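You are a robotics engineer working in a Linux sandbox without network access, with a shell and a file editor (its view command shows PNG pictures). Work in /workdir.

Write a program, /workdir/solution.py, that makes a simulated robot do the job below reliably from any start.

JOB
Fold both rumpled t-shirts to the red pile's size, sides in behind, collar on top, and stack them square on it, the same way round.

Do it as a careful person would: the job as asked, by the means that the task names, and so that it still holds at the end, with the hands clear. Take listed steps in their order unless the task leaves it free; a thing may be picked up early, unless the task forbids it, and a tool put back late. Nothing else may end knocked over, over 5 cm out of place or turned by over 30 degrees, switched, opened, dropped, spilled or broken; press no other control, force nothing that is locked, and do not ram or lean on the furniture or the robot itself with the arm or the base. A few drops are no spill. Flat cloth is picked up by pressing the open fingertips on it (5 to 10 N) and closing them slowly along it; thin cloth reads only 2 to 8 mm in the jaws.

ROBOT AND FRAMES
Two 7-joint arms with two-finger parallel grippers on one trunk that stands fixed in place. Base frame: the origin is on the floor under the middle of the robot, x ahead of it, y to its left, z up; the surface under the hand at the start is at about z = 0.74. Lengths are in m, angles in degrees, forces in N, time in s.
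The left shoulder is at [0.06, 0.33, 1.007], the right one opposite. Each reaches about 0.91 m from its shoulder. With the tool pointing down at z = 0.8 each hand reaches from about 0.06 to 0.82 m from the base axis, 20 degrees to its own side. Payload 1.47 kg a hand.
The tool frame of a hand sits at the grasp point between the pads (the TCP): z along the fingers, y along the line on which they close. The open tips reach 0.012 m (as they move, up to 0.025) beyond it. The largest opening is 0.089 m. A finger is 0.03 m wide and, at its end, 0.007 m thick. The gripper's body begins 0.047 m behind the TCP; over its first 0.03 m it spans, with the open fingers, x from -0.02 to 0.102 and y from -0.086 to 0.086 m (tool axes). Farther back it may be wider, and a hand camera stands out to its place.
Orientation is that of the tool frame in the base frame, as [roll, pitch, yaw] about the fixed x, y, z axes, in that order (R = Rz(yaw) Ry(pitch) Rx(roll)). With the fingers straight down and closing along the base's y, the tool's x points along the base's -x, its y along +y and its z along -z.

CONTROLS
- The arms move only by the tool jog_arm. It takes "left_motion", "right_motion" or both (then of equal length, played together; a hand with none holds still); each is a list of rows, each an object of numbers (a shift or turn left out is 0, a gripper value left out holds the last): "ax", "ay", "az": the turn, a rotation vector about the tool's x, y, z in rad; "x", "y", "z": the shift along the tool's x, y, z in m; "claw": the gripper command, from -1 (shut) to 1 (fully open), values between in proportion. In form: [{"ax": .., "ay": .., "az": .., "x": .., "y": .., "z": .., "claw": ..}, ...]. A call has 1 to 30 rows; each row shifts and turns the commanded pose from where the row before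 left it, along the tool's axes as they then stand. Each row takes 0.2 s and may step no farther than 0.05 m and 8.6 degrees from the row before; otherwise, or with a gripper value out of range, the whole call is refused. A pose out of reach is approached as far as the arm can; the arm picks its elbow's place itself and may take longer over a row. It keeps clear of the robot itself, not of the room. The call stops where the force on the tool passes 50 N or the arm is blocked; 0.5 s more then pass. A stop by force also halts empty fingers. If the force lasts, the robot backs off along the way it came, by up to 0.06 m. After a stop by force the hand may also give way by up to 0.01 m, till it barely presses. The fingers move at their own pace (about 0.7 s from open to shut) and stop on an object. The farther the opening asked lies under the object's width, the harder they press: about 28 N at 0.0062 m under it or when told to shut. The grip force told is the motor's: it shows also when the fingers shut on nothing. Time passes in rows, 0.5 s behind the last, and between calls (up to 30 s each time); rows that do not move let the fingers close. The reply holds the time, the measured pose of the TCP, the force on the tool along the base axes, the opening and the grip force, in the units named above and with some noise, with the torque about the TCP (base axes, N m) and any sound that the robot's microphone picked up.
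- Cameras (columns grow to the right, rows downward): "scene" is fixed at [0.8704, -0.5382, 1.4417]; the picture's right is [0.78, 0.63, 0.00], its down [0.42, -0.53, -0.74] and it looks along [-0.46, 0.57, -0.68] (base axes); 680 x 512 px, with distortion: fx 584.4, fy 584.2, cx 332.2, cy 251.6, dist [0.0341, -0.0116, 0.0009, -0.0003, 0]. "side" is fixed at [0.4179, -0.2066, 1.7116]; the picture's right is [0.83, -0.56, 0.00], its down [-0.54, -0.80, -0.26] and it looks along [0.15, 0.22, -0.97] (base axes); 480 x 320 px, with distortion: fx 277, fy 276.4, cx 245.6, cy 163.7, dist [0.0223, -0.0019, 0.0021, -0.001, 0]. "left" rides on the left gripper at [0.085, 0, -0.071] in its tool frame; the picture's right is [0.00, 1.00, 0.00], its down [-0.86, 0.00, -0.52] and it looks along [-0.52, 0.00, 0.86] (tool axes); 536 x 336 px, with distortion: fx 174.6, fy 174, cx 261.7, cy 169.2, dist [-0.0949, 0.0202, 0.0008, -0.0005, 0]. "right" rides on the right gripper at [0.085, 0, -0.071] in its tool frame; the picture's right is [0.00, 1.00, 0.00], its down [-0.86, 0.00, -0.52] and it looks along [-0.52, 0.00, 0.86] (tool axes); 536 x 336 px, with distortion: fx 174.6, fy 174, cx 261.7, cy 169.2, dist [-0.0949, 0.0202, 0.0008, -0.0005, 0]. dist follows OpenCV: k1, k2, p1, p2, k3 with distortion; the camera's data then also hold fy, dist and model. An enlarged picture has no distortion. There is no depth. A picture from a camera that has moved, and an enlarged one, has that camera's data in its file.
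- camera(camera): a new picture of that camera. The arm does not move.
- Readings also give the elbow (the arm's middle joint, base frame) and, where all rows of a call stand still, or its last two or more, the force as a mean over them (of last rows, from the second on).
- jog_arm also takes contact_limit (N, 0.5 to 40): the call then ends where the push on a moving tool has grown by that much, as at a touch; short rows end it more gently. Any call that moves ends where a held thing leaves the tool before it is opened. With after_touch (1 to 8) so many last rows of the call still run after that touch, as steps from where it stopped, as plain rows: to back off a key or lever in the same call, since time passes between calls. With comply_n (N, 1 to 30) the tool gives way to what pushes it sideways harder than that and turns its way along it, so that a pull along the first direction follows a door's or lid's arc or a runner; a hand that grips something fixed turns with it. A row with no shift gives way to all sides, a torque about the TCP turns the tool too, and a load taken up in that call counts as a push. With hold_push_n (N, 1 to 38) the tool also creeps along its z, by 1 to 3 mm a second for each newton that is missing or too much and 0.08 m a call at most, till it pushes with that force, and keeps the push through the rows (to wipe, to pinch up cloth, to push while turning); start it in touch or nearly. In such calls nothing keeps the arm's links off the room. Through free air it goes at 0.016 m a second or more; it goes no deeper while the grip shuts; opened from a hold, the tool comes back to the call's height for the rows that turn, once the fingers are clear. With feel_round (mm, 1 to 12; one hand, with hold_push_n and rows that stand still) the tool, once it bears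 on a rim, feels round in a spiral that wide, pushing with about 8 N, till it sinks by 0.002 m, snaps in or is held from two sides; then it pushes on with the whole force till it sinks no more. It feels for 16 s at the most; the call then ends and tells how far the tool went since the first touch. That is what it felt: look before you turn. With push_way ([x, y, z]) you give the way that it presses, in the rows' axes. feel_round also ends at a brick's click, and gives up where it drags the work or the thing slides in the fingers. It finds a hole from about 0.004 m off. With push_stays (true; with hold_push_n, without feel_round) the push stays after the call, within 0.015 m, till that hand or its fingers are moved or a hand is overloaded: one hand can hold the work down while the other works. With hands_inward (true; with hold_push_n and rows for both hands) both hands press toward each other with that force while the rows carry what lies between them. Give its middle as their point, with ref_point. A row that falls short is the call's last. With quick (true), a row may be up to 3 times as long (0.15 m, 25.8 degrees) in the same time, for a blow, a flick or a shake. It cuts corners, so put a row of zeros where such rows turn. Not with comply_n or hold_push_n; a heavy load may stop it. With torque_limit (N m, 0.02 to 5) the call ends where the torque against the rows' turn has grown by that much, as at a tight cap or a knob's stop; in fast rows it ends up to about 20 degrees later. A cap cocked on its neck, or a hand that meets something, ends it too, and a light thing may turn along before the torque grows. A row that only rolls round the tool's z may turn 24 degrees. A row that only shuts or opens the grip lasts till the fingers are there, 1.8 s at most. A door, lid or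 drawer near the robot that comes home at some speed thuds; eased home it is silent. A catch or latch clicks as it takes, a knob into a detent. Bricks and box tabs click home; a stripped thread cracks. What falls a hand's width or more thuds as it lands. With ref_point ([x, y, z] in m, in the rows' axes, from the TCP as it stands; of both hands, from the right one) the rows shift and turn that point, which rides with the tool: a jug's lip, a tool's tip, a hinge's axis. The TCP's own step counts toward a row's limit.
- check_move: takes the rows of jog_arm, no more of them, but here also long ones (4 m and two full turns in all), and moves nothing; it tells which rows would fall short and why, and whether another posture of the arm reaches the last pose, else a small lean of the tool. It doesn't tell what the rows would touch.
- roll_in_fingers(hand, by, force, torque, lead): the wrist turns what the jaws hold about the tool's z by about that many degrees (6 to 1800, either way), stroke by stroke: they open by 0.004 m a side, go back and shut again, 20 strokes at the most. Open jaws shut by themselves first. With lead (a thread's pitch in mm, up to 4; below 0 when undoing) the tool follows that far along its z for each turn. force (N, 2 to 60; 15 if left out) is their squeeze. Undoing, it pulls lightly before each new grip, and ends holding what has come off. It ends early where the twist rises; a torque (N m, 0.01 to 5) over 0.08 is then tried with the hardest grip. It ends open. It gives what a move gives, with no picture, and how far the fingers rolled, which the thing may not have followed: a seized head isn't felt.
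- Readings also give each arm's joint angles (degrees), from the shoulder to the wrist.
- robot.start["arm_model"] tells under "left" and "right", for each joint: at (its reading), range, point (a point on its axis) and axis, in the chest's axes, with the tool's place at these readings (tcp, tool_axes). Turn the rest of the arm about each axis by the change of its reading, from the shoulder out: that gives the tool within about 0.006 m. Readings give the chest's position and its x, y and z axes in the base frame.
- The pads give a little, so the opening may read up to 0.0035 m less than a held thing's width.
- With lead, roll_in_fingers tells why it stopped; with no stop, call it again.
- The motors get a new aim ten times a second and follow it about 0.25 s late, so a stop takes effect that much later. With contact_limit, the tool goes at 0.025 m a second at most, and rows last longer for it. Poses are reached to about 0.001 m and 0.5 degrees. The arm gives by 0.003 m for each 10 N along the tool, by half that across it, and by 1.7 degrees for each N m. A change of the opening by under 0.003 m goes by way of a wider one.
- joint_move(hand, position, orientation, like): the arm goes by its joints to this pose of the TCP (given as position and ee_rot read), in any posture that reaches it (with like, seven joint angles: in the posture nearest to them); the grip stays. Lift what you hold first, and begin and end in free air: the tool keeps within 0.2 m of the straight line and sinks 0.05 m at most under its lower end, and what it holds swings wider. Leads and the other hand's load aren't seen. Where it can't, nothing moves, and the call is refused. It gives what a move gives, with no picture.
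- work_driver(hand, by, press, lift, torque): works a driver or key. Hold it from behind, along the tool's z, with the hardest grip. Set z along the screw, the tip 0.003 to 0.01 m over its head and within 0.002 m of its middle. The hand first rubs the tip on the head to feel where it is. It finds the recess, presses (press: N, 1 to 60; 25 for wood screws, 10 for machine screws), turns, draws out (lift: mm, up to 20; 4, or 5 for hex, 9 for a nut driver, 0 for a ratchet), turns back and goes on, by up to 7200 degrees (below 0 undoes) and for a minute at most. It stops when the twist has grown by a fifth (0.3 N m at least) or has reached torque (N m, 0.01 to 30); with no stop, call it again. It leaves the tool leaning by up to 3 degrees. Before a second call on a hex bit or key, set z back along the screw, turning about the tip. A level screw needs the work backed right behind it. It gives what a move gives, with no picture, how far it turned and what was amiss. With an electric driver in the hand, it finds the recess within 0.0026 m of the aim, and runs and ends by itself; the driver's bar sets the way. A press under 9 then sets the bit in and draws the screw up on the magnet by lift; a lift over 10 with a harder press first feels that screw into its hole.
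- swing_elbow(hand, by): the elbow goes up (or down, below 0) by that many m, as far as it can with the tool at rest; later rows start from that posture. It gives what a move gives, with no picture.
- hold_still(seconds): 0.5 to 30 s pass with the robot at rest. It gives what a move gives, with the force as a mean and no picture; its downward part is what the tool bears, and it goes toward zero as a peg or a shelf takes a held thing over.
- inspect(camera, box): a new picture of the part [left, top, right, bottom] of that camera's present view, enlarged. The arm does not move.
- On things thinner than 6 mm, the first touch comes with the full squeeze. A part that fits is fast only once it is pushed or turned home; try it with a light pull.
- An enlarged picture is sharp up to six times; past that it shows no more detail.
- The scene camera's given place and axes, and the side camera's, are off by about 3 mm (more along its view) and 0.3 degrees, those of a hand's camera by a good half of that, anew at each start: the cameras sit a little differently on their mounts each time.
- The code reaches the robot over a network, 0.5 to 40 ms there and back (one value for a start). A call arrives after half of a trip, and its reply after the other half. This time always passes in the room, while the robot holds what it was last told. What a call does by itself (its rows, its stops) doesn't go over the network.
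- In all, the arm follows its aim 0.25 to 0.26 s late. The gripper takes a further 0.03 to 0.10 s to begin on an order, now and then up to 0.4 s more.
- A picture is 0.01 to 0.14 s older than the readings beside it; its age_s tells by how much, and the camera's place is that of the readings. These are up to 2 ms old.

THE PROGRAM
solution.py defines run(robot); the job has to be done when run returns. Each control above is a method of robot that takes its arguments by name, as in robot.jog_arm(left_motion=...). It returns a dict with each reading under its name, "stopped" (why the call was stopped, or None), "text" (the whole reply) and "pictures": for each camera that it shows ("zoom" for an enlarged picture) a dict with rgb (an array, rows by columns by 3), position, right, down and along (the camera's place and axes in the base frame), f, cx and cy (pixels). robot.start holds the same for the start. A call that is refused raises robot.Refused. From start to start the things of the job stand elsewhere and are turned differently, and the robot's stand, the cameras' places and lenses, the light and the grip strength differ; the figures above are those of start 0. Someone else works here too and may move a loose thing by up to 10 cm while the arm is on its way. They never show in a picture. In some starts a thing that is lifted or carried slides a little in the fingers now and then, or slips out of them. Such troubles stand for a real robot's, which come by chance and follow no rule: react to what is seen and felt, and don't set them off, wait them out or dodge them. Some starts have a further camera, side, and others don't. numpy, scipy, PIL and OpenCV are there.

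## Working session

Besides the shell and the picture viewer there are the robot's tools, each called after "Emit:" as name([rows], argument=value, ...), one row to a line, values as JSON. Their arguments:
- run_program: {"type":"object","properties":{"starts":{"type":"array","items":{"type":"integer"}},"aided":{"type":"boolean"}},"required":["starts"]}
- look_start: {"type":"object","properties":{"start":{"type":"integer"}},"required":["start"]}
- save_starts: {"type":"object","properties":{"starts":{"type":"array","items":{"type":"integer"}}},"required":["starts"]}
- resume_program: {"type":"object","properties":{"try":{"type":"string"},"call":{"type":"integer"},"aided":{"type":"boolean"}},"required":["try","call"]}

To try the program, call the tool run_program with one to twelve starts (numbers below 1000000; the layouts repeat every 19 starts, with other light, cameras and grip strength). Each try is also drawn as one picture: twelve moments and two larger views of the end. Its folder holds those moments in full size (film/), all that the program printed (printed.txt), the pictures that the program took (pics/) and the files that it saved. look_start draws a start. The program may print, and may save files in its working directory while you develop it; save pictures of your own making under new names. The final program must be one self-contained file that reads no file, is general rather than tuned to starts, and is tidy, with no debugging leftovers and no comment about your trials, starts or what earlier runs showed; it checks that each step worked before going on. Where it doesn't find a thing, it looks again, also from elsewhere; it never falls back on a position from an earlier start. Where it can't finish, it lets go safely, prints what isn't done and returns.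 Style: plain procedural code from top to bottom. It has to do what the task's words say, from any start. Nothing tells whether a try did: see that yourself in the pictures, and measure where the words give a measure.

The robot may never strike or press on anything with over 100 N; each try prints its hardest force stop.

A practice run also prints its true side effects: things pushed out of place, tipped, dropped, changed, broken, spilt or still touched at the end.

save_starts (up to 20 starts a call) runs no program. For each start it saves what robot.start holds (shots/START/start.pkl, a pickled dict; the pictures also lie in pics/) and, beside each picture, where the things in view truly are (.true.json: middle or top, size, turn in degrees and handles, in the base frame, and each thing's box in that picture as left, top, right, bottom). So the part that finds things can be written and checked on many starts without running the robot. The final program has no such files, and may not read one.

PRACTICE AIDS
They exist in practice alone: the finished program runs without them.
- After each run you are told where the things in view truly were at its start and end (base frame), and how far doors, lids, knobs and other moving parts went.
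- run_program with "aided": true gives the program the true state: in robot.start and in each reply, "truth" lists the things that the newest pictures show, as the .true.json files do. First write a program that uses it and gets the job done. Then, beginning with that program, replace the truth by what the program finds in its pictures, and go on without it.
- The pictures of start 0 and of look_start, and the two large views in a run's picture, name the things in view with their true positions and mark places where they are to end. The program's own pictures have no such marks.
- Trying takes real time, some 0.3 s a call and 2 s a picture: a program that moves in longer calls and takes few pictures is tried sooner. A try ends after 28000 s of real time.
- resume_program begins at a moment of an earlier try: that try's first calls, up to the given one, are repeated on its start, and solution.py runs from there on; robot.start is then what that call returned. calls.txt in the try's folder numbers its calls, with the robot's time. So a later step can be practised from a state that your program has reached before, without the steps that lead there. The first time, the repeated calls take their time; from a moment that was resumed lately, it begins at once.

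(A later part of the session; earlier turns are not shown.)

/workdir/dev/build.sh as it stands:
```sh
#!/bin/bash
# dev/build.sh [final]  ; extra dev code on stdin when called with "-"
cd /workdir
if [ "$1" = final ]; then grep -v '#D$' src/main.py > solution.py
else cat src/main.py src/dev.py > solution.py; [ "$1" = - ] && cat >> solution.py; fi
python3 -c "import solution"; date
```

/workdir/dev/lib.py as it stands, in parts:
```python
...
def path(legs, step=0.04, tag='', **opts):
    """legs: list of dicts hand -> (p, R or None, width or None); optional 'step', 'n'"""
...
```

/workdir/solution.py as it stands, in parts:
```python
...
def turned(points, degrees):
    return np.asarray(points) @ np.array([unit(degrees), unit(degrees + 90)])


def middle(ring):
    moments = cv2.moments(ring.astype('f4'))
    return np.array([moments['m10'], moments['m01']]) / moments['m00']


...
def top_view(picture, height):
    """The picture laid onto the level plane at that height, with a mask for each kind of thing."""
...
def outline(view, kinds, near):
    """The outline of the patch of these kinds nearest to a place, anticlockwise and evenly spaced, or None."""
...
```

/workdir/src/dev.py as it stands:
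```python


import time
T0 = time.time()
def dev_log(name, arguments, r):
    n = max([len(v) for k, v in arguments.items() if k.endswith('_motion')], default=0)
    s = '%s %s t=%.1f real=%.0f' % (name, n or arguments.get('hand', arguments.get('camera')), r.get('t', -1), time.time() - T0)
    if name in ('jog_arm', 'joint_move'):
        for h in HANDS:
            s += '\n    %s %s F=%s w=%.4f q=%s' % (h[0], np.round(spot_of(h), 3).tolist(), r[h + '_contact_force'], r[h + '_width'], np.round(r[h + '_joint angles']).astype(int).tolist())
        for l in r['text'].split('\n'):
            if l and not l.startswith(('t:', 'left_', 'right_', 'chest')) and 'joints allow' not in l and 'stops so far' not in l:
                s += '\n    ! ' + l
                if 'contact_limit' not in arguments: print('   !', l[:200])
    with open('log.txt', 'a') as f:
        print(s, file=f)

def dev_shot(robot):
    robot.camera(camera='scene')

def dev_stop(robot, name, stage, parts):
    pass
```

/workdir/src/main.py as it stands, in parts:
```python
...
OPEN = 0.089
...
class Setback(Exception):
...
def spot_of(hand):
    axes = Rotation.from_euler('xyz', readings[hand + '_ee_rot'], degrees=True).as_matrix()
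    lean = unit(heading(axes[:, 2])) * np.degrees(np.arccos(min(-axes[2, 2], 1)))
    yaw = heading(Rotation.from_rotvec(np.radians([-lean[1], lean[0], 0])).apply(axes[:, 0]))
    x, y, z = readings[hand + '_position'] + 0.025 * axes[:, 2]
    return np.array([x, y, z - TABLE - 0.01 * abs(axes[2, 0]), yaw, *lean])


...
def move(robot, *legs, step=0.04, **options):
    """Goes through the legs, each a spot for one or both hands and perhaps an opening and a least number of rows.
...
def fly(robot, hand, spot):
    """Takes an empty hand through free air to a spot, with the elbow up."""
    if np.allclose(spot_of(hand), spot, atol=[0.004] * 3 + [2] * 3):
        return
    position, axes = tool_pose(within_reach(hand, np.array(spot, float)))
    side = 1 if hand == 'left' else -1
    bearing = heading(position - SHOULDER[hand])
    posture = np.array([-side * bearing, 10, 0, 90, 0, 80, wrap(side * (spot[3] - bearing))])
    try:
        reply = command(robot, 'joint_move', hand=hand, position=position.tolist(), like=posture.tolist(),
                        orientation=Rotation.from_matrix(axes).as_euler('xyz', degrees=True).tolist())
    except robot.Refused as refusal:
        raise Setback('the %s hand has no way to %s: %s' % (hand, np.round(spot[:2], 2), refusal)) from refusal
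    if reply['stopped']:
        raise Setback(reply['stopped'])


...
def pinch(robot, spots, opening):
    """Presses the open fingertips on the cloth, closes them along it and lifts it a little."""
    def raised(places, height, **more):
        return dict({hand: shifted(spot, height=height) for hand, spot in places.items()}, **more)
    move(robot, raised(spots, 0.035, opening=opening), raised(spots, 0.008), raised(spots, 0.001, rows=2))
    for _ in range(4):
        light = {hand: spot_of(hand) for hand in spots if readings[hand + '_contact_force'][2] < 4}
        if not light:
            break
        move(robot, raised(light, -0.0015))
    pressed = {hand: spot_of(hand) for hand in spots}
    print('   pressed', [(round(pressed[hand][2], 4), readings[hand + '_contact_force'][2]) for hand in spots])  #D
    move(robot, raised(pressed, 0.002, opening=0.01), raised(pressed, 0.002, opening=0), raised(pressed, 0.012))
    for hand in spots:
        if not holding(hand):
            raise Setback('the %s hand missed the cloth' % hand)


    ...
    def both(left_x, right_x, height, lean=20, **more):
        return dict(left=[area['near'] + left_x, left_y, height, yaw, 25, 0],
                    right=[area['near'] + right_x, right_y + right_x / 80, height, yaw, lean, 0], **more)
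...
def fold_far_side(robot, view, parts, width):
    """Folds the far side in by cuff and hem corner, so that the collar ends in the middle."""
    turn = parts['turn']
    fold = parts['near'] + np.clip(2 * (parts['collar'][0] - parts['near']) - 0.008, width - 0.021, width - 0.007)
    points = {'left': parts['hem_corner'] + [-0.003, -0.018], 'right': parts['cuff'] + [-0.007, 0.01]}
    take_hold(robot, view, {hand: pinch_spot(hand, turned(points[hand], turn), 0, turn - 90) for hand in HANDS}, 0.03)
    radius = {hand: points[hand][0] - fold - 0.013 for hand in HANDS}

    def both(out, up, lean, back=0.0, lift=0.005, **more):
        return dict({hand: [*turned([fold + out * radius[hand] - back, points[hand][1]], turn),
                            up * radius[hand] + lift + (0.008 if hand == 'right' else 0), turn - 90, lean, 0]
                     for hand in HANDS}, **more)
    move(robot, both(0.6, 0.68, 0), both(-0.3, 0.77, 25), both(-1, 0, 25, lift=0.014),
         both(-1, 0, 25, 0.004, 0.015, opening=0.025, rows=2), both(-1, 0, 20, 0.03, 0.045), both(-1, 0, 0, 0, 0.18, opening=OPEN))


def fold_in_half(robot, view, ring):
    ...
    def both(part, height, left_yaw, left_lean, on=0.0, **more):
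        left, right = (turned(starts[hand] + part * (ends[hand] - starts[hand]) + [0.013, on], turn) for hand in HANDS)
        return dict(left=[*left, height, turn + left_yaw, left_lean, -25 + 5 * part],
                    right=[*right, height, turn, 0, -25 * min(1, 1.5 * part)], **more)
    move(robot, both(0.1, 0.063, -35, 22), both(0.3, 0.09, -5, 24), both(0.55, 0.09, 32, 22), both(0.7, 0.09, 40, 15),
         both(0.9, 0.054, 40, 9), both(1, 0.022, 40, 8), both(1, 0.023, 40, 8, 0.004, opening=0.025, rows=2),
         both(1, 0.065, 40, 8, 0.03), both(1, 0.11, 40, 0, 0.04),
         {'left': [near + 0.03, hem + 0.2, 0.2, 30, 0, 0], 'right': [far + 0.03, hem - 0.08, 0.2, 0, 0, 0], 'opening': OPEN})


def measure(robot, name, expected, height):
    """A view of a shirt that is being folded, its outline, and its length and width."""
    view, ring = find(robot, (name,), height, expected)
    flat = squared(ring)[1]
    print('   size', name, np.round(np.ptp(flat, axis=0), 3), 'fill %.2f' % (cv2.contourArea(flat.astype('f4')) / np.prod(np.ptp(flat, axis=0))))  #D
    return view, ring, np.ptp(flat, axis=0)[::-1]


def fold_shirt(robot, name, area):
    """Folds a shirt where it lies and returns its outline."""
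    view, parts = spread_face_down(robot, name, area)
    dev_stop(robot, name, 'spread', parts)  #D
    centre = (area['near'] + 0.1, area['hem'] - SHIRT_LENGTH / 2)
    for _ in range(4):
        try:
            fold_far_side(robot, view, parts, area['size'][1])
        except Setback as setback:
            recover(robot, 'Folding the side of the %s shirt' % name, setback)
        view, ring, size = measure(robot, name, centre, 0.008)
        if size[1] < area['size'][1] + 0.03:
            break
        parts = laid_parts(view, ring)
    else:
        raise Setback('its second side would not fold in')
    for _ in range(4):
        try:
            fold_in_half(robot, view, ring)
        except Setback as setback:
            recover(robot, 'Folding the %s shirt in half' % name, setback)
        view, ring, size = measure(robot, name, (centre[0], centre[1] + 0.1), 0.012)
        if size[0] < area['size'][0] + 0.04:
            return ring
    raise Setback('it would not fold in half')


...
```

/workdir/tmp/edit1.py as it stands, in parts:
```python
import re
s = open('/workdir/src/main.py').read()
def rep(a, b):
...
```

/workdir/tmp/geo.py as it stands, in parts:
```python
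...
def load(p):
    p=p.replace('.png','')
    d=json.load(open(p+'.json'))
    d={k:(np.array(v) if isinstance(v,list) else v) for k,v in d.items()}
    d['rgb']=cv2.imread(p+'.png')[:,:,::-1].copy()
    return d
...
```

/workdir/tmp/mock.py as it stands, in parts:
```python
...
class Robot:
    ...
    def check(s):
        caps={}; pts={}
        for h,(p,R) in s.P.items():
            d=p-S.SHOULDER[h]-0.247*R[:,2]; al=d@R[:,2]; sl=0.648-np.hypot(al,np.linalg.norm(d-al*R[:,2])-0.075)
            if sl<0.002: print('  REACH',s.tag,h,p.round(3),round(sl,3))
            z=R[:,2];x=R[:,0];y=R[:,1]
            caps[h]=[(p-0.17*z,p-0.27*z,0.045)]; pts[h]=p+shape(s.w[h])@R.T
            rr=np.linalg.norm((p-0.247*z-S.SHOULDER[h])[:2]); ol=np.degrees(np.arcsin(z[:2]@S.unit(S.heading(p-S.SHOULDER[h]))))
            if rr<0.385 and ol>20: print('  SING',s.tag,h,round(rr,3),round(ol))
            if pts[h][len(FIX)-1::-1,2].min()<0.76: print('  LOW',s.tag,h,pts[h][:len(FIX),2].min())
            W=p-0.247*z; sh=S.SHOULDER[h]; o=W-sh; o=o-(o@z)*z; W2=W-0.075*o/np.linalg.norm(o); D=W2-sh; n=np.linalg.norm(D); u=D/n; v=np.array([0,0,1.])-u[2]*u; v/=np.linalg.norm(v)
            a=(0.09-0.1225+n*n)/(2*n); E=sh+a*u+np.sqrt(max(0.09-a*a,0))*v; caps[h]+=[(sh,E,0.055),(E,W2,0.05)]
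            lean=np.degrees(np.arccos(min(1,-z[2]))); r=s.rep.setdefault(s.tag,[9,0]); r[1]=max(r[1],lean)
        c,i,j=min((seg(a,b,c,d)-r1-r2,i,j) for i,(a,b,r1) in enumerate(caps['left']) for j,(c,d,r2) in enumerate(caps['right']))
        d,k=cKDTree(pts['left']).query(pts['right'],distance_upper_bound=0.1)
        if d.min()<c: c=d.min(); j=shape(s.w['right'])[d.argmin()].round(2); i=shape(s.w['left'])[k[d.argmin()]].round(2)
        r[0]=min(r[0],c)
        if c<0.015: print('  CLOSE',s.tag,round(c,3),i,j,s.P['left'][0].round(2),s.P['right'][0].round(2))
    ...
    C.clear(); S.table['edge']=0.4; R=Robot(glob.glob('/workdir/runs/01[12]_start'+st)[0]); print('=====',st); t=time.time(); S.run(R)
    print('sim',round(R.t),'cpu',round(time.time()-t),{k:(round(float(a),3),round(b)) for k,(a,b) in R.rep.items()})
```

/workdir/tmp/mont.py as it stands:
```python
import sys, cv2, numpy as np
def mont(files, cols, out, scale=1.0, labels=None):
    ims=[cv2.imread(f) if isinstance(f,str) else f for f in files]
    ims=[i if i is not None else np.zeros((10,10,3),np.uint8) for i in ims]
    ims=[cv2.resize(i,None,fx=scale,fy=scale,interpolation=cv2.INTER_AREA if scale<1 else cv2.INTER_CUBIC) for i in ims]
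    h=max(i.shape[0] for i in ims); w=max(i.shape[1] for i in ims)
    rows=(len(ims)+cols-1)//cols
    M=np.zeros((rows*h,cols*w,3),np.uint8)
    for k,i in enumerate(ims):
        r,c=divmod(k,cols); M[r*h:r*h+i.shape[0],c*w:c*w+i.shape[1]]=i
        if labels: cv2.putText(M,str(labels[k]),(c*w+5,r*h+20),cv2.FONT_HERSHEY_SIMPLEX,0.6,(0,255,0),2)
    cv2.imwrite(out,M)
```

```bash
cd /workdir && grep -n -A2 "jog_arm" runs/015_start232/log.txt | sed -n 1,140p | cut -c1-170 | grep -v '^--' | awk 'NR>60' | head -60; grep -h "size\|pile" runs/015_start*/printed.txt | grep -v stopped | head -70
```

```text
147:jog_arm 1 t=104.3 real=817
148-    l [0.435, -0.398, 0.005, -44.642, 23.107, -22.57] F=[1.9, 0.4, 7.3] w=0.0030 q=[67, 67, -5, 57, -15, 27, 34]
149-    r [0.571, -0.403, 0.003, 0.2, 0.199, 0.201] F=[0.2, 2.5, 8.4] w=0.0031 q=[9, 27, -18, 118, 14, 37, -18]
150:jog_arm 24 t=110.5 real=879
151-    l [0.419, 0.137, 0.198, -0.001, -0.3, 0.4] F=[-1.0, -0.7, -0.1] w=0.0889 q=[-30, -20, 54, 129, 17, 64, 14]
152-    r [0.575, -0.093, 0.194, 0.001, -0.2, -0.3] F=[0.4, -0.4, -0.9] w=0.0887 q=[34, 20, -10, 93, 4, 68, 22]
170:jog_arm 4 t=123.5 real=893
171-    l [0.5, 0.28, 0.29, -44.8, 0.142, -0.141] F=[-0.3, -0.3, -0.1] w=0.0889 q=[8, -7, -1, 110, 0, 77, -38]
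172-    r [0.528, -0.713, 0.086, 90.891, -0.057, 10.0] F=[0.0, 0.1, -0.8] w=0.0887 q=[-44, 39, 3, 80, 6, 68, -136]
173:jog_arm 3 t=127.5 real=895
174-    l [0.5, 0.28, 0.29, -44.8, 0.142, -0.141] F=[0.1, 1.0, -0.1] w=0.0889 q=[8, -7, -1, 110, 0, 77, -38]
175-    r [0.529, -0.715, -0.002, 90.891, -0.057, 10.0] F=[0.5, -0.2, -0.1] w=0.0887 q=[-44, 46, 3, 83, 6, 58, -137]
176:jog_arm 15 t=131.8 real=900
177-    l [0.5, 0.28, 0.29, -44.8, 0.142, -0.141] F=[0.2, 0.3, 0.5] w=0.0889 q=[8, -7, -1, 110, 0, 77, -38]
178-    r [0.502, -0.451, -0.004, 89.852, -0.568, 10.002] F=[-0.2, -0.1, -0.3] w=0.0887 q=[-29, 21, 11, 127, 9, 36, -117]
179:jog_arm 6 t=134.3 real=901
180-    l [0.5, 0.28, 0.29, -44.8, 0.142, -0.141] F=[-0.3, -0.3, 0.5] w=0.0889 q=[8, -7, -1, 110, 0, 77, -38]
181-    r [0.502, -0.487, 0.161, 90.091, 0.083, 9.9] F=[0.0, 0.1, -0.1] w=0.0887 q=[-33, 5, 9, 117, 9, 62, -118]
199:jog_arm 6 t=146.0 real=923
200-    l [0.411, -0.164, 0.003, -0.321, 24.199, -0.23] F=[-0.3, 0.2, 3.4] w=0.0499 q=[58, 35, 2, 107, -43, 33, 95]
201-    r [0.564, -0.173, 0.005, -0.2, 0.001, 0.2] F=[-1.7, 0.3, 5.0] w=0.0500 q=[2, 29, 16, 115, -12, 38, 26]
202:jog_arm 1 t=147.2 real=940
203-    l [0.412, -0.163, 0.003, -0.3, 24.1, -0.126] F=[1.2, -0.6, 3.5] w=0.0060 q=[58, 35, 2, 107, -43, 33, 94]
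204-    r [0.566, -0.172, 0.007, 0.103, 0.599, 0.501] F=[-1.7, 2.9, 12.4] w=0.0095 q=[2, 28, 16, 115, -12, 38, 26]
205:jog_arm 19 t=151.8 real=991
206-    l [0.599, -0.256, 0.254, -86.116, 13.652, -24.632] F=[-0.8, -1.0, -1.0] w=0.0054 q=[35, 51, 23, 46, -13, 58, -36]
207-    r [0.607, -0.41, 0.252, -86.084, 14.345, 4.022] F=[-0.4, 0.6, 0.9] w=0.0066 q=[-8, 3, -2, 109, 8, 54, 71]
208:jog_arm 20 t=156.4 real=1034
209-    l [0.42, -0.048, 0.252, -60.2, 0.223, 0.013] F=[0.1, -0.3, 0.1] w=0.0890 q=[35, 9, 12, 98, -2, 73, -12]
210-    r [0.479, -0.436, 0.252, -60.2, 0.087, 0.05] F=[-0.7, -0.8, 0.3] w=0.0889 q=[-16, -9, 1, 118, 0, 70, 46]
223:jog_arm 4 t=163.9 real=1044
224-    l [0.5, 0.28, 0.29, -45.1, 0.141, -0.142] F=[0.3, 0.5, 0.3] w=0.0890 q=[13, -7, -6, 110, -1, 77, -38]
225-    r [0.48, -0.198, 0.087, 94.118, 1.532, -19.941] F=[0.3, 0.7, 0.3] w=0.0889 q=[10, 10, 18, 125, -26, 56, -50]
226:jog_arm 3 t=168.1 real=1048
227-    l [0.5, 0.28, 0.29, -45.1, 0.071, -0.071] F=[-0.5, -0.6, -0.4] w=0.0890 q=[13, -7, -6, 110, -1, 77, -38]
228-    r [0.481, -0.199, -0.005, 94.1, 1.43, -19.949] F=[-0.8, -0.6, -0.4] w=0.0889 q=[11, 22, 14, 126, -35, 46, -42]
229:jog_arm 14 t=171.4 real=1097
230-    l [0.5, 0.28, 0.29, -45.1, 0.071, -0.071] F=[0.2, 0.3, 0.1] w=0.0890 q=[13, -7, -6, 110, -1, 77, -38]
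231-    r [0.507, -0.445, 0.003, 90.921, 0.987, -19.587] F=[0.2, 0.9, 2.8] w=0.0905 q=[-10, 18, 2, 132, -39, 32, -66]
234:jog_arm 1 t=172.3 real=1106
235-    l [0.5, 0.28, 0.305, -45.1, 0.212, -0.071] F=[-0.4, 0.3, -0.4] w=0.0890 q=[13, -7, -6, 108, -1, 79, -38]
236-    r [0.508, -0.445, 0.017, 91.021, 1.022, -19.585] F=[-0.1, -0.7, -0.3] w=0.0889 q=[-10, 16, 2, 132, -38, 34, -67]
238:jog_arm 1 t=173.0 real=1114
239-    l [0.5, 0.28, 0.304, -45.1, 0.071, -0.071] F=[-0.2, 0.4, 0.2] w=0.0398 q=[13, -7, -6, 108, -1, 79, -38]
240-    r [0.507, -0.445, 0.018, 91.02, 1.02, -19.485] F=[-0.8, 0.4, 0.2] w=0.0401 q=[-10, 15, 2, 132, -37, 34, -68]
242:jog_arm 5 t=175.3 real=1128
243-    l [0.5, 0.28, 0.305, -45.1, 0.071, -0.071] F=[0.0, -0.3, -0.4] w=0.0887 q=[13, -7, -6, 108, -1, 79, -38]
244-    r [0.507, -0.444, 0.18, 90.938, 1.089, -19.585] F=[0.1, -0.5, 0.0] w=0.0886 q=[-10, -3, 5, 126, -23, 56, -83]
266:jog_arm 4 t=183.4 real=1139
267-    l [0.5, 0.28, 0.29, -45.1, 0.071, -0.071] F=[-0.3, 0.3, -0.9] w=0.0887 q=[13, -7, -6, 110, -1, 77, -38]
268-    r [0.517, -0.407, 0.087, 87.6, -0.825, -19.683] F=[0.4, 0.3, 0.6] w=0.0886 q=[0, 9, -1, 128, -27, 48, -70]
270:jog_arm 3 t=187.5 real=1142
271-    l [0.5, 0.28, 0.29, -45.1, 0.071, -0.071] F=[-0.3, -0.8, -0.3] w=0.0887 q=[13, -7, -6, 110, -1, 77, -38]
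272-    r [0.515, -0.409, -0.004, 88.035, -0.494, -19.995] F=[-0.3, -1.1, -0.6] w=0.0886 q=[1, 20, -3, 130, -34, 35, -61]
274:jog_arm 4 t=188.8 real=1155
275-    l [0.5, 0.28, 0.29, -45.1, 0.071, -0.071] F=[-0.7, 0.2, 0.3] w=0.0887 q=[13, -7, -6, 110, -1, 77, -38]
276-    r [0.515, -0.469, -0.001, 90.905, -0.737, -20.115] F=[-1.0, 3.0, 4.6] w=0.0890 q=[-5, 21, -5, 129, -35, 33, -71]
278:jog_arm 6 t=190.5 real=1165
279-    l [0.5, 0.28, 0.29, -45.1, 0.071, -0.071] F=[-0.5, 0.2, 0.0] w=0.0887 q=[13, -7, -6, 110, -1, 77, -38]
280-    r [0.514, -0.438, 0.159, 91.174, -0.844, -19.723] F=[-0.3, -0.4, -0.3] w=0.0890 q=[-3, 1, -1, 124, -24, 56, -82]
   size cream [0.182 0.441] fill 0.94
   size cream [0.181 0.44 ] fill 0.93
   size cream [0.22 0.22] fill 0.84
   pile [ 0.457 -0.529] -2.2 expected [ 0.468 -0.525]
   pile [ 0.48  -0.345] 0.8 expected [ 0.49  -0.348]
   pile [ 0.45  -0.522] -9.2 expected [ 0.457 -0.529]
   size yellow [0.171 0.448] fill 0.92
   size yellow [0.191 0.215] fill 0.90
   pile [ 0.45  -0.522] -9.2 expected [ 0.45  -0.522]
   pile [ 0.466 -0.311] 0.8 expected [ 0.49  -0.314]
   pile [ 0.498 -0.307] 3.8 expected [ 0.49  -0.314]
Sliding the pile: the right hand fell short.
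   pile [ 0.498 -0.307] 3.8 expected [ 0.498 -0.307]
   pile [ 0.442 -0.488] -10.2 expected [ 0.45  -0.522]
   pile [ 0.452 -0.529] -8.2 expected [ 0.442 -0.488]
   size cream [0.178 0.445] fill 0.93
   size cream [0.202 0.216] fill 0.89
   pile [ 0.516 -0.573] 0.9 expected [ 0.517 -0.572]
   pile [ 0.494 -0.339] 3.9 expected [ 0.49 -0.35]
   pile [ 0.516 -0.549] -2.1 expected [ 0.494 -0.339]
   pile [ 0.516 -0.584] -2.1 expected [ 0.516 -0.573]
   size yellow [0.18  0.447] fill 0.89
   size yellow [0.202 0.226] fill 0.85
   pile [ 0.516 -0.584] -2.1 expected [ 0.516 -0.584]
   pile [ 0.487 -0.356] 2.9 expected [ 0.49  -0.363]
   pile [ 0.517 -0.574] -1.1 expected [ 0.516 -0.584]
   size cream [0.176 0.442] fill 0.94
   size cream [0.199 0.221] fill 0.88
   pile [ 0.423 -0.474] 1.8 expected [ 0.423 -0.474]
   pile [ 0.468 -0.248] 5.8 expected [ 0.49  -0.257]
   pile [ 0.498 -0.25 ] 7.8 expected [ 0.49  -0.257]
   pile [ 0.432 -0.457] 2.8 expected [ 0.498 -0.25 ]
   size yellow [0.179 0.451] fill 0.90
   size yellow [0.204 0.214] fill 0.90
   pile [ 0.432 -0.457] 2.8 expected [ 0.432 -0.457]
   pile [ 0.478 -0.23 ] 3.8 expected [ 0.49  -0.231]
   pile [ 0.452 -0.427] -0.2 expected [ 0.478 -0.23 ]
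Sliding the pile: the thing has moved.
   pile [ 0.452 -0.428] -0.2 expected [ 0.452 -0.427]
Sliding the pile: something is in the way beside the pile.
   pile [ 0.452 -0.428] -0.2 expected [ 0.452 -0.428]
Sliding the pile: something is in the way beside the pile.
   pile [ 0.452 -0.428] -0.2 expected [ 0.452 -0.428]
Sliding the pile: something is in the way beside the pile.
   pile [ 0.452 -0.428] -0.2 expected [ 0.452 -0.428]
   size cream [0.181 0.448] fill 0.90
   size cream [0.189 0.222] fill 0.89
   pile [ 0.565 -0.522] 0.0 expected [ 0.566 -0.522]
   pile [ 0.498 -0.319] -4.0 expected [ 0.49 -0.33]
Sliding the pile: the thing has moved.
   size cream [0.182 0.44 ] fill 0.92
   size cream [0.222 0.223] fill 0.84
   pile [ 0.514 -0.624] 1.9 expected [ 0.513 -0.623]
   pile [ 0.497 -0.388] 5.9 expected [ 0.49  -0.396]
   pile [ 0.516 -0.618] -1.1 expected [ 0.497 -0.388]
   size yellow [0.172 0.445] fill 0.88
   size yellow [0.206 0.222] fill 0.82
   pile [ 0.516 -0.618] -1.1 expected [ 0.516 -0.618]
   pile [ 0.486 -0.388] 9.9 expected [ 0.49  -0.386]
   pile [ 0.501 -0.611] -2.1 expected [ 0.516 -0.618]
   size cream [0.178 0.447] fill 0.93
   size cream [0.22  0.464] fill 0.74
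   size cream [0.221 0.461] fill 0.74
   size cream [0.221 0.461] fill 0.74
   size cream [0.221 0.461] fill 0.73
   size cream [0.221 0.462] fill 0.74
   size cream [0.198 0.455] fill 0.88
   size cream [0.215 0.22 ] fill 0.87
   pile [ 0.616 -0.571] 0.0 expected [ 0.617 -0.572]
   pile [ 0.534 -0.345] -10.0 expected [ 0.516 -0.356]
```

```bash
cd /workdir && cat > tmp/t7.py <<'EOF'
import sys,glob; sys.path.insert(0,'/workdir/tmp'); sys.path.insert(0,'/workdir')
from geo import load
import solution as S, numpy as np, cv2
for r in sorted(glob.glob('runs/01[12]_start*'))+sorted(glob.glob('runs/015_*')):
    z=sorted(glob.glob(r+'/pics/*zoom.png'))
    f=z[0] if '015' in r else z[2]
    ring=S.outline(S.top_view(load(f),0.042),('red',),(0.5,-0.55))
    if ring is None: print(r,None); continue
    turn=(cv2.minAreaRect(ring.astype('f4'))[2]+45)%90-45; flat=S.turned(ring,-turn)
    print(r,round(turn,1),np.ptp(flat,axis=0).round(3),S.middle(ring).round(3))
EOF
python3 tmp/t7.py
```

```text
runs/011_start0 1.8 [0.212 0.179] [ 0.614 -0.573]
runs/011_start1 1.8 [0.212 0.179] [ 0.464 -0.526]
runs/011_start10 1.8 [0.212 0.179] [ 0.419 -0.622]
runs/011_start11 1.8 [0.213 0.179] [ 0.616 -0.576]
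runs/011_start2 1.8 [0.214 0.18 ] [ 0.415 -0.524]
runs/011_start3 1.8 [0.216 0.181] [ 0.464 -0.575]
runs/011_start4 1.8 [0.212 0.179] [ 0.516 -0.574]
runs/011_start5 1.8 [0.212 0.18 ] [ 0.515 -0.572]
runs/011_start6 2.7 [0.212 0.178] [ 0.418 -0.622]
runs/011_start7 1.8 [0.212 0.179] [ 0.515 -0.576]
runs/011_start8 1.8 [0.21  0.177] [ 0.417 -0.573]
runs/011_start9 1.8 [0.213 0.18 ] [ 0.414 -0.474]
runs/012_start12 0.9 [0.211 0.179] [ 0.564 -0.526]
runs/012_start13 1.8 [0.211 0.178] [ 0.517 -0.624]
runs/012_start14 0.9 [0.211 0.179] [ 0.516 -0.524]
runs/012_start15 1.8 [0.212 0.178] [ 0.417 -0.576]
runs/012_start16 1.9 [0.21  0.177] [ 0.417 -0.522]
runs/012_start17 1.8 [0.211 0.178] [ 0.419 -0.623]
runs/012_start18 0.9 [0.21  0.179] [ 0.419 -0.575]
runs/012_start19 1.8 [0.212 0.179] [ 0.617 -0.573]
runs/012_start38 1.8 [0.212 0.179] [ 0.615 -0.574]
runs/012_start57 0.9 [0.211 0.178] [ 0.615 -0.575]
runs/015_start20 1.8 [0.212 0.182] [ 0.468 -0.524]
runs/015_start232 0.9 [0.213 0.179] [ 0.515 -0.573]
runs/015_start28 1.8 [0.212 0.179] [ 0.422 -0.473]
runs/015_start31 0.0 [0.215 0.18 ] [ 0.564 -0.523]
runs/015_start32 1.9 [0.212 0.176] [ 0.512 -0.623]
runs/015_start36 1.8 [0.215 0.179] [ 0.42  -0.623]
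runs/015_start37 1.8 [0.215 0.182] [ 0.418 -0.574]
runs/015_start76 0.0 [0.218 0.183] [ 0.615 -0.574]
```

```bash
cd /workdir && sed -i "s/width - 0.021, width - 0.007)/width - 0.011, width + 0.003)/; s/size\[1\] < area\['size'\]\[1\] + 0.03/size[1] < area['size'][1] + 0.04/; s/size\[0\] < area\['size'\]\[0\] + 0.04/size[0] < area['size'][0] + 0.06/" src/main.py && sed -i "s/print('   pressed', \[(round(pressed\[hand\]\[2\], 4),/print('   pressed', [(round(float(pressed[hand][2]), 4),/" src/main.py && dev/build.sh && (python3 tmp/mock.py 0 1 2 3 4 5 6 7 8 9 > tmp/m1.txt 2>&1 & python3 tmp/mock.py 10 11 12 13 14 15 16 17 18 > tmp/m2.txt 2>&1; wait); cat tmp/m1.txt tmp/m2.txt | grep -v "drift\|pressed\|laid:\|size \|span\|SING fold_far\|SING lay_out\|  pile\|hang \|stacked" | cut -c1-260 | head -150
```

```text
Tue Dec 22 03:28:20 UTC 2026
===== 0
   area: edge 0.390 hem 0.030 basket 0.060 0.060
  CLOSE fold_in_half 0.013 0 2 [ 0.45 -0.06  0.84] [ 0.61 -0.06  0.84]
  CLOSE fold_in_half 0.009 0 2 [ 0.45 -0.04  0.83] [ 0.61 -0.03  0.83]
  CLOSE fold_in_half 0.005 0 2 [ 0.45 -0.01  0.82] [ 0.61 -0.01  0.82]
  CLOSE fold_in_half 0.005 0 2 [0.45 0.01 0.8 ] [0.61 0.01 0.8 ]
  CLOSE fold_in_half 0.006 0 2 [0.45 0.02 0.79] [0.61 0.03 0.79]
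  CLOSE fold_in_half 0.006 0 2 [0.45 0.03 0.79] [0.61 0.03 0.79]
  CLOSE fold_in_half 0.006 0 2 [0.45 0.03 0.79] [0.61 0.03 0.79]
  CLOSE fold_in_half 0.007 0 2 [0.45 0.04 0.81] [0.61 0.05 0.81]
  CLOSE fold_in_half 0.005 0 2 [0.45 0.05 0.83] [0.61 0.06 0.83]
  CLOSE fold_in_half -0.008 0 2 [0.45 0.06 0.85] [0.61 0.06 0.85]
  CLOSE fold_in_half -0.02 0 2 [0.45 0.06 0.88] [0.61 0.07 0.87]
  SING lay_on_pile right 0.382 20
  SING lay_on_pile right 0.352 20
   area: edge 0.390 hem 0.030 basket 0.060 0.060
  CLOSE fold_in_half 0.015 0 2 [ 0.45 -0.06  0.84] [ 0.61 -0.06  0.84]
  CLOSE fold_in_half 0.01 0 2 [ 0.45 -0.04  0.83] [ 0.61 -0.03  0.83]
  CLOSE fold_in_half 0.005 0 2 [ 0.45 -0.01  0.82] [ 0.61 -0.01  0.82]
  CLOSE fold_in_half 0.006 0 2 [0.45 0.01 0.8 ] [0.61 0.01 0.8 ]
  CLOSE fold_in_half 0.006 0 2 [0.45 0.03 0.79] [0.61 0.03 0.79]
  CLOSE fold_in_half 0.007 0 2 [0.45 0.03 0.79] [0.61 0.03 0.79]
  CLOSE fold_in_half 0.007 0 2 [0.45 0.03 0.79] [0.61 0.04 0.79]
  CLOSE fold_in_half 0.007 0 2 [0.45 0.04 0.81] [0.61 0.05 0.81]
  CLOSE fold_in_half 0.005 0 2 [0.45 0.06 0.83] [0.61 0.06 0.83]
  CLOSE fold_in_half -0.007 0 2 [0.45 0.06 0.85] [0.61 0.07 0.85]
  CLOSE fold_in_half -0.019 0 2 [0.45 0.07 0.88] [0.61 0.07 0.87]
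  SING lay_on_pile right 0.355 20
sim 251 cpu 24 {'': (0.396, 19), 'area': (0.396, 19), 'hang_up': (0.108, 27), 'lay_out': (0.268, 30), '-': (0.282, 19), 'fold_far_side': (0.208, 25), 'fold_in_half': (-0.02, 34), 'push_pile': (0.32, 12), 'pick_up_folded': (0.058, 24), 'lay_on_pile': (0.051, 30
===== 1
   area: edge 0.240 hem 0.050 basket 0.220 0.222
  CLOSE fold_in_half 0.012 0 2 [ 0.45 -0.02  0.83] [ 0.6  -0.02  0.83]
  CLOSE fold_in_half 0.007 0 2 [0.45 0.01 0.82] [0.6  0.01 0.82]
  CLOSE fold_in_half 0.008 0 2 [0.45 0.03 0.8 ] [0.6  0.03 0.8 ]
  CLOSE fold_in_half 0.009 0 2 [0.45 0.04 0.79] [0.6  0.05 0.79]
  CLOSE fold_in_half 0.009 0 2 [0.45 0.05 0.79] [0.6  0.05 0.79]
  CLOSE fold_in_half 0.009 0 2 [0.45 0.05 0.79] [0.6  0.05 0.79]
  CLOSE fold_in_half 0.008 0 2 [0.45 0.06 0.81] [0.6  0.07 0.81]
  CLOSE fold_in_half 0.007 0 2 [0.45 0.07 0.83] [0.6  0.08 0.83]
  CLOSE fold_in_half -0.004 0 2 [0.45 0.08 0.85] [0.6  0.08 0.85]
  CLOSE fold_in_half -0.019 0 2 [0.45 0.08 0.88] [0.6  0.09 0.88]
  SING lay_on_pile left 0.384 26
  SING lay_on_pile left 0.379 25
  SING lay_on_pile right 0.357 20
  SING lay_on_pile right 0.327 21
  SING lay_on_pile right 0.307 20
   area: edge 0.240 hem 0.084 basket 0.220 0.222
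  CLOSE fold_in_half 0.012 0 2 [0.46 0.02 0.83] [0.62 0.02 0.83]
  CLOSE fold_in_half 0.008 0 2 [0.46 0.04 0.82] [0.62 0.05 0.82]
  CLOSE fold_in_half 0.007 0 2 [0.46 0.06 0.8 ] [0.62 0.06 0.8 ]
  CLOSE fold_in_half 0.008 0 2 [0.46 0.08 0.79] [0.62 0.08 0.79]
  CLOSE fold_in_half 0.008 0 2 [0.46 0.08 0.79] [0.62 0.09 0.79]
  CLOSE fold_in_half 0.008 0 2 [0.46 0.08 0.79] [0.62 0.09 0.79]
  CLOSE fold_in_half 0.007 0 2 [0.46 0.1  0.81] [0.62 0.1  0.81]
  CLOSE fold_in_half 0.006 0 2 [0.46 0.11 0.83] [0.62 0.11 0.83]
  CLOSE fold_in_half -0.006 0 2 [0.46 0.11 0.85] [0.62 0.12 0.85]
  CLOSE fold_in_half -0.014 0 2 [0.46 0.12 0.88] [0.62 0.12 0.88]
  SING lay_on_pile left 0.381 27
  SING lay_on_pile left 0.377 26
  SING lay_on_pile left 0.376 24
  SING lay_on_pile right 0.38 21
  SING lay_on_pile right 0.349 21
  SING lay_on_pile right 0.319 21
  SING lay_on_pile right 0.298 21
  SING lay_on_pile right 0.277 20
sim 248 cpu 23 {'': (0.396, 12), 'area': (0.393, 12), 'hang_up': (0.075, 26), 'lay_out': (0.273, 28), '-': (0.229, 16), 'fold_far_side': (0.21, 25), 'fold_in_half': (-0.019, 34), 'push_pile': (0.263, 12), 'pick_up_folded': (0.059, 24), 'lay_on_pile': (0.051, 3
===== 2
   area: edge 0.193 hem 0.053 basket 0.180 0.180
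  CLOSE fold_in_half 0.012 0 2 [ 0.45 -0.02  0.83] [ 0.61 -0.01  0.83]
  CLOSE fold_in_half 0.007 0 2 [0.45 0.01 0.82] [0.61 0.01 0.82]
  CLOSE fold_in_half 0.009 0 2 [0.45 0.03 0.8 ] [0.61 0.03 0.8 ]
  CLOSE fold_in_half 0.008 0 2 [0.45 0.05 0.79] [0.61 0.05 0.79]
  CLOSE fold_in_half 0.008 0 2 [0.45 0.05 0.79] [0.61 0.05 0.79]
  CLOSE fold_in_half 0.009 0 2 [0.45 0.05 0.79] [0.61 0.06 0.79]
  CLOSE fold_in_half 0.008 0 2 [0.45 0.06 0.81] [0.6  0.07 0.81]
  CLOSE fold_in_half 0.007 0 2 [0.45 0.08 0.83] [0.6  0.08 0.83]
  CLOSE fold_in_half -0.004 0 2 [0.45 0.08 0.85] [0.6  0.09 0.85]
  CLOSE fold_in_half -0.019 0 2 [0.45 0.09 0.88] [0.6  0.09 0.88]
  SING lay_on_pile left 0.383 26
  SING lay_on_pile left 0.379 25
  SING lay_on_pile right 0.357 20
  SING lay_on_pile right 0.328 21
  SING lay_on_pile right 0.308 20
   area: edge 0.193 hem 0.084 basket 0.180 0.180
  CLOSE fold_in_half 0.014 0 2 [0.46 0.02 0.83] [0.62 0.02 0.83]
  CLOSE fold_in_half 0.008 0 2 [0.46 0.04 0.82] [0.62 0.05 0.82]
  CLOSE fold_in_half 0.008 0 2 [0.46 0.06 0.8 ] [0.62 0.06 0.8 ]
  CLOSE fold_in_half 0.009 0 2 [0.46 0.08 0.79] [0.62 0.08 0.79]
  CLOSE fold_in_half 0.009 0 2 [0.46 0.08 0.79] [0.62 0.09 0.79]
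  CLOSE fold_in_half 0.009 0 2 [0.46 0.08 0.79] [0.62 0.09 0.79]
  CLOSE fold_in_half 0.008 0 2 [0.46 0.1  0.81] [0.62 0.1  0.81]
  CLOSE fold_in_half 0.007 0 2 [0.46 0.11 0.83] [0.62 0.11 0.83]
  CLOSE fold_in_half -0.005 0 2 [0.46 0.12 0.85] [0.62 0.12 0.85]
  CLOSE fold_in_half -0.012 0 2 [0.47 0.12 0.88] [0.62 0.12 0.88]
  SING lay_on_pile left 0.382 27
  SING lay_on_pile left 0.377 26
  SING lay_on_pile left 0.376 24
  SING lay_on_pile right 0.38 21
  SING lay_on_pile right 0.349 21
  SING lay_on_pile right 0.319 21
  SING lay_on_pile right 0.298 21
sim 251 cpu 24 {'': (0.396, 12), 'area': (0.396, 12), 'hang_up': (0.074, 26), 'lay_out': (0.274, 28), '-': (0.229, 16), 'fold_far_side': (0.21, 25), 'fold_in_half': (-0.019, 34), 'push_pile': (0.262, 12), 'pick_up_folded': (0.059, 24), 'lay_on_pile': (0.051, 3
===== 3
   area: edge 0.240 hem 0.030 basket 0.120 0.120
  CLOSE fold_in_half 0.013 0 2 [ 0.43 -0.04  0.83] [ 0.59 -0.03  0.83]
  CLOSE fold_in_half 0.008 0 2 [ 0.44 -0.01  0.82] [ 0.6  -0.01  0.82]
  CLOSE fold_in_half 0.009 0 2 [0.44 0.01 0.8 ] [0.6  0.01 0.8 ]
  CLOSE fold_in_half 0.009 0 2 [0.44 0.02 0.79] [0.6  0.03 0.78]
  CLOSE fold_in_half 0.009 0 2 [0.44 0.03 0.79] [0.6  0.03 0.79]
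  CLOSE fold_in_half 0.009 0 2 [0.44 0.03 0.79] [0.6  0.04 0.79]
  CLOSE fold_in_half 0.009 0 2 [0.44 0.04 0.81] [0.59 0.05 0.81]
  CLOSE fold_in_half 0.01 0 2 [0.43 0.05 0.83] [0.59 0.06 0.83]
  CLOSE fold_in_half -0.006 0 2 [0.44 0.06 0.85] [0.59 0.06 0.85]
  CLOSE fold_in_half -0.017 0 2 [0.44 0.06 0.88] [0.59 0.07 0.87]
  SING lay_on_pile left 0.381 26
  SING lay_on_pile right 0.335 20
   area: edge 0.240 hem 0.033 basket 0.120 0.120
  CLOSE fold_in_half 0.014 0 2 [ 0.44 -0.03  0.83] [ 0.6  -0.03  0.83]
  CLOSE fold_in_half 0.009 0 2 [ 0.44 -0.01  0.82] [ 0.6  -0.    0.82]
  CLOSE fold_in_half 0.01 0 2 [0.44 0.01 0.8 ] [0.6  0.02 0.8 ]
  CLOSE fold_in_half 0.01 0 2 [0.44 0.03 0.79] [0.6  0.04 0.79]
  CLOSE fold_in_half 0.01 0 2 [0.44 0.03 0.79] [0.6  0.04 0.79]
  CLOSE fold_in_half 0.01 0 2 [0.44 0.03 0.79] [0.6  0.04 0.79]
  CLOSE fold_in_half 0.011 0 2 [0.44 0.05 0.81] [0.6  0.05 0.81]
  CLOSE fold_in_half 0.01 0 2 [0.44 0.06 0.83] [0.6  0.06 0.83]
  CLOSE fold_in_half -0.004 0 2 [0.44 0.06 0.85] [0.6  0.07 0.85]
  CLOSE fold_in_half -0.015 0 2 [0.44 0.07 0.88] [0.6  0.07 0.87]
  SING lay_on_pile left 0.38 25
  SING lay_on_pile right 0.362 20
  SING lay_on_pile right 0.333 20
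sim 239 cpu 23 {'': (0.396, 12), 'area': (0.396, 12), 'hang_up': (0.076, 25), 'lay_out': (0.267, 28), '-': (0.278, 14), 'fold_far_side': (0.21, 25), 'fold_in_half': (-0.017, 34), 'push_pile': (0.313, 12), 'pick_up_folded': (0.059, 24), 'lay_on_pile': (0.051, 3
===== 4
   area: edge 0.297 hem 0.030 basket 0.124 0.124
  CLOSE fold_in_half 0.013 0 2 [ 0.43 -0.04  0.83] [ 0.59 -0.03  0.83]
  CLOSE fold_in_half 0.008 0 2 [ 0.44 -0.01  0.82] [ 0.6  -0.01  0.82]
  CLOSE fold_in_half 0.009 0 2 [0.44 0.01 0.8 ] [0.6  0.01 0.8 ]
  CLOSE fold_in_half 0.009 0 2 [0.44 0.02 0.79] [0.6  0.03 0.78]
  CLOSE fold_in_half 0.009 0 2 [0.44 0.03 0.79] [0.6  0.03 0.79]
  CLOSE fold_in_half 0.009 0 2 [0.44 0.03 0.79] [0.6  0.04 0.79]
  CLOSE fold_in_half 0.009 0 2 [0.44 0.04 0.81] [0.6  0.05 0.81]
  CLOSE fold_in_half 0.01 0 2 [0.43 0.05 0.83] [0.59 0.06 0.83]
  CLOSE fold_in_half -0.006 0 2 [0.44 0.06 0.85] [0.59 0.06 0.85]
  CLOSE fold_in_half -0.017 0 2 [0.44 0.06 0.88] [0.59 0.07 0.87]
  SING lay_on_pile left 0.382 26
  SING lay_on_pile right 0.335 20
   area: edge 0.297 hem 0.035 basket 0.124 0.124
  CLOSE fold_in_half 0.014 0 2 [ 0.44 -0.03  0.83] [ 0.6  -0.03  0.83]
  CLOSE fold_in_half 0.009 0 2 [ 0.44 -0.01  0.82] [ 0.6  -0.    0.82]
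  CLOSE fold_in_half 0.01 0 2 [0.44 0.01 0.8 ] [0.6  0.02 0.8 ]
  CLOSE fold_in_half 0.01 0 2 [0.44 0.03 0.79] [0.6  0.04 0.79]
```

```bash
cd /workdir && python3 - <<'EOF'
s=open('/workdir/tmp/mock.py').read()
s=s.replace("            if rr<0.385 and ol>20: print('  SING',s.tag,h,round(rr,3),round(ol))\n","")
s=s.replace("r=s.rep.setdefault(s.tag,[9,0]); r[1]=max(r[1],lean)","r=s.rep.setdefault(s.tag,[9,0,99]); r[1]=max(r[1],lean); r[2]=min(r[2],np.degrees(np.arccos((W2-E)@z/np.linalg.norm(W2-E))))")
s=s.replace("{k:(round(float(a),3),round(b)) for k,(a,b) in R.rep.items()}","' '.join('%s(%.3f %d %d)'%(k[:8],a,b,c) for k,(a,b,c) in R.rep.items() if k not in ('','area'))")
open('/workdir/tmp/mock.py','w').write(s)
s=open('/workdir/src/main.py').read()
a=s.index("        return dict(left=[*left, height, turn + left_yaw, left_lean"); b=s.index("def measure(")
s=s[:a]+'''        return dict(left=[*left, height, turn + left_yaw, left_lean, -25 + 5 * part],
                    right=[*right, height, turn, 0, -16 * min(1, 1.5 * part)], **more)
    move(robot, both(0.1, 0.063, -35, 22), both(0.3, 0.09, -5, 24), both(0.55, 0.09, 32, 22), both(0.7, 0.09, 40, 15),
         both(0.9, 0.054, 40, 10), both(1, 0.022, 40, 9), both(1, 0.023, 40, 9, 0.004, opening=0.025, rows=2),
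         both(1, 0.07, 40, 9, 0.03),
         {'left': [near + 0.03, hem + 0.19, 0.2, 30, 0, -10], 'right': [far + 0.02, hem - 0.08, 0.2, 0, 0, 0]})


'''+s[b:]
s=s.replace("""    if np.allclose(spot_of(hand), spot, atol=[0.004] * 3 + [2] * 3):
        return
""","""    if np.allclose(spot_of(hand), spot, atol=[0.004] * 3 + [2] * 3):
        return
""")
s=s.replace("""'right': [far + 0.02, hem - 0.08, 0.2, 0, 0, 0]})""","""'right': [far + 0.02, hem - 0.08, 0.2, 0, 0, 0], 'opening': OPEN})""")
open('/workdir/src/main.py','w').write(s)
EOF
dev/build.sh && (python3 tmp/mock.py 0 1 2 3 4 5 6 7 8 9 > tmp/m1.txt 2>&1 & python3 tmp/mock.py 10 11 12 13 14 15 16 17 18 > tmp/m2.txt 2>&1; wait); cat tmp/m1.txt tmp/m2.txt | grep -v "drift\|pressed\|laid:\|size \|span\|  pile\|hang \|stacked" | cut -c1-260 | head -150
```

```text
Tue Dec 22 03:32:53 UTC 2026
===== 0
   area: edge 0.390 hem 0.030 basket 0.060 0.060
   area: edge 0.390 hem 0.030 basket 0.060 0.060
sim 251 cpu 25 hang_up(0.108 27 55) lay_out(0.268 29 5) -(0.282 19 72) fold_far(0.208 25 3) fold_in_(0.029 33 16) push_pil(0.320 12 42) pick_up_(0.058 24 35) lay_on_p(0.051 30 19)
===== 1
   area: edge 0.240 hem 0.050 basket 0.220 0.222
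   area: edge 0.240 hem 0.084 basket 0.220 0.222
sim 248 cpu 25 hang_up(0.075 25 46) lay_out(0.273 27 4) -(0.229 16 72) fold_far(0.210 25 5) fold_in_(0.029 33 13) push_pil(0.263 12 37) pick_up_(0.059 24 30) lay_on_p(0.051 29 16)
===== 2
   area: edge 0.193 hem 0.053 basket 0.180 0.180
   area: edge 0.193 hem 0.084 basket 0.180 0.180
sim 250 cpu 25 hang_up(0.074 25 43) lay_out(0.274 27 4) -(0.229 16 72) fold_far(0.210 25 5) fold_in_(0.029 33 13) push_pil(0.262 12 34) pick_up_(0.059 23 30) lay_on_p(0.051 29 16)
===== 3
   area: edge 0.240 hem 0.030 basket 0.120 0.120
   area: edge 0.240 hem 0.033 basket 0.120 0.120
sim 238 cpu 23 hang_up(0.076 25 49) lay_out(0.267 27 4) -(0.278 13 72) fold_far(0.210 25 3) fold_in_(0.031 33 16) push_pil(0.313 12 35) pick_up_(0.059 24 35) lay_on_p(0.051 29 18)
===== 4
   area: edge 0.297 hem 0.030 basket 0.124 0.124
   area: edge 0.297 hem 0.035 basket 0.124 0.124
sim 238 cpu 24 hang_up(0.098 25 50) lay_out(0.267 27 4) -(0.277 13 72) fold_far(0.210 25 3) fold_in_(0.031 33 16) push_pil(0.314 12 38) pick_up_(0.059 24 35) lay_on_p(0.051 29 18)
===== 5
   area: edge 0.294 hem 0.030 basket 0.106 0.106
   area: edge 0.294 hem 0.036 basket 0.106 0.106
sim 238 cpu 24 hang_up(0.095 25 49) lay_out(0.267 27 4) -(0.275 13 72) fold_far(0.210 25 3) fold_in_(0.031 33 16) push_pil(0.312 11 38) pick_up_(0.059 24 35) lay_on_p(0.051 29 18)
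===== 6
   area: edge 0.198 hem -0.009 basket 0.021 0.021
   area: edge 0.198 hem -0.009 basket 0.021 0.021
sim 245 cpu 23 hang_up(0.094 29 42) lay_out(0.253 31 6) -(0.320 13 72) fold_far(0.205 25 0) fold_in_(0.031 33 19) push_pil(0.356 12 33) pick_up_(0.051 24 39) lay_on_p(0.051 32 21)
===== 7
   area: edge 0.294 hem 0.030 basket 0.132 0.132
   area: edge 0.294 hem 0.033 basket 0.132 0.132
sim 240 cpu 26 hang_up(0.096 25 48) lay_out(0.267 27 4) -(0.278 13 72) fold_far(0.210 25 3) fold_in_(0.031 33 16) push_pil(0.315 11 38) pick_up_(0.059 24 35) lay_on_p(0.051 29 18)
===== 8
   area: edge 0.193 hem 0.030 basket 0.112 0.112
   area: edge 0.193 hem 0.035 basket 0.112 0.112
sim 250 cpu 28 hang_up(0.120 25 45) lay_out(0.267 27 4) -(0.277 13 72) fold_far(0.210 25 3) fold_in_(0.030 33 16) push_pil(0.313 11 33) pick_up_(0.059 24 35) lay_on_p(0.051 29 18)
===== 9
   area: edge 0.193 hem 0.102 basket 0.192 0.192
   area: edge 0.193 hem 0.134 basket 0.192 0.192
sim 251 cpu 29 hang_up(0.081 26 41) lay_out(0.276 31 7) -(0.182 18 73) fold_far(0.175 25 9) fold_in_(0.025 33 12) push_pil(0.212 12 36) pick_up_(0.058 24 25) lay_on_p(0.050 29 16)
===== 10
   area: edge 0.198 hem 0.030 basket 0.090 0.096
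   area: edge 0.198 hem 0.030 basket 0.090 0.096
sim 252 cpu 25 hang_up(0.072 25 44) lay_out(0.267 27 4) -(0.282 13 72) fold_far(0.210 25 3) fold_in_(0.031 33 16) push_pil(0.317 12 32) pick_up_(0.059 23 35) lay_on_p(0.051 29 19)
===== 11
   area: edge 0.394 hem 0.030 basket 0.126 0.126
   area: edge 0.394 hem 0.033 basket 0.126 0.126
sim 250 cpu 25 hang_up(0.079 28 56) lay_out(0.268 30 5) -(0.279 19 72) fold_far(0.208 25 3) fold_in_(0.029 33 16) push_pil(0.316 12 43) pick_up_(0.056 24 34) lay_on_p(0.051 30 19)
===== 12
   area: edge 0.343 hem 0.050 basket 0.169 0.169
   area: edge 0.343 hem 0.083 basket 0.169 0.169
sim 247 cpu 25 hang_up(0.071 25 55) lay_out(0.273 27 4) -(0.231 16 72) fold_far(0.208 25 5) fold_in_(0.029 33 13) push_pil(0.268 12 41) pick_up_(0.059 24 30) lay_on_p(0.051 29 16)
===== 13
   area: edge 0.297 hem 0.030 basket 0.063 0.063
Not done: the cream shirt does not lie square on the pile.
   area: edge 0.297 hem 0.030 basket 0.063 0.063
sim 242 cpu 24 hang_up(0.081 25 49) lay_out(0.267 27 4) -(0.282 13 72) fold_far(0.210 25 3) fold_in_(0.031 33 16) push_pil(0.319 11 38) pick_up_(0.059 24 35) lay_on_p(0.051 29 19)
===== 14
   area: edge 0.297 hem 0.051 basket 0.106 0.106
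   area: edge 0.297 hem 0.076 basket 0.106 0.106
sim 238 cpu 24 hang_up(0.099 25 48) lay_out(0.274 27 4) -(0.237 15 72) fold_far(0.211 25 5) fold_in_(0.031 33 13) push_pil(0.272 12 39) pick_up_(0.060 24 31) lay_on_p(0.051 29 17)
===== 15
   area: edge 0.193 hem 0.030 basket 0.073 0.073
   area: edge 0.193 hem 0.032 basket 0.073 0.073
sim 251 cpu 25 hang_up(0.121 25 41) lay_out(0.267 27 4) -(0.280 13 72) fold_far(0.210 25 3) fold_in_(0.030 33 16) push_pil(0.316 12 33) pick_up_(0.059 24 35) lay_on_p(0.051 29 19)
===== 16
   area: edge 0.198 hem 0.053 basket 0.199 0.199
   area: edge 0.198 hem 0.086 basket 0.199 0.199
sim 250 cpu 26 hang_up(0.084 25 47) lay_out(0.274 27 4) -(0.228 16 72) fold_far(0.210 25 5) fold_in_(0.029 33 13) push_pil(0.262 12 35) pick_up_(0.059 24 30) lay_on_p(0.051 29 16)
===== 17
   area: edge 0.198 hem 0.030 basket 0.067 0.067
Not done: the cream shirt does not lie square on the pile.
   area: edge 0.198 hem 0.030 basket 0.067 0.067
sim 252 cpu 29 hang_up(0.068 25 44) lay_out(0.267 27 4) -(0.282 13 72) fold_far(0.210 25 3) fold_in_(0.031 33 16) push_pil(0.318 11 33) pick_up_(0.059 23 35) lay_on_p(0.051 29 19)
===== 18
   area: edge 0.198 hem -0.012 basket 0.018 0.018
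Not done: the cream shirt does not lie square on the pile.
   area: edge 0.198 hem -0.012 basket 0.018 0.018
sim 248 cpu 28 hang_up(0.106 29 45) lay_out(0.252 31 7) -(0.323 13 72) fold_far(0.205 25 0) fold_in_(0.031 33 20) push_pil(0.361 12 34) pick_up_(0.050 23 40) lay_on_p(0.051 34 22)
```

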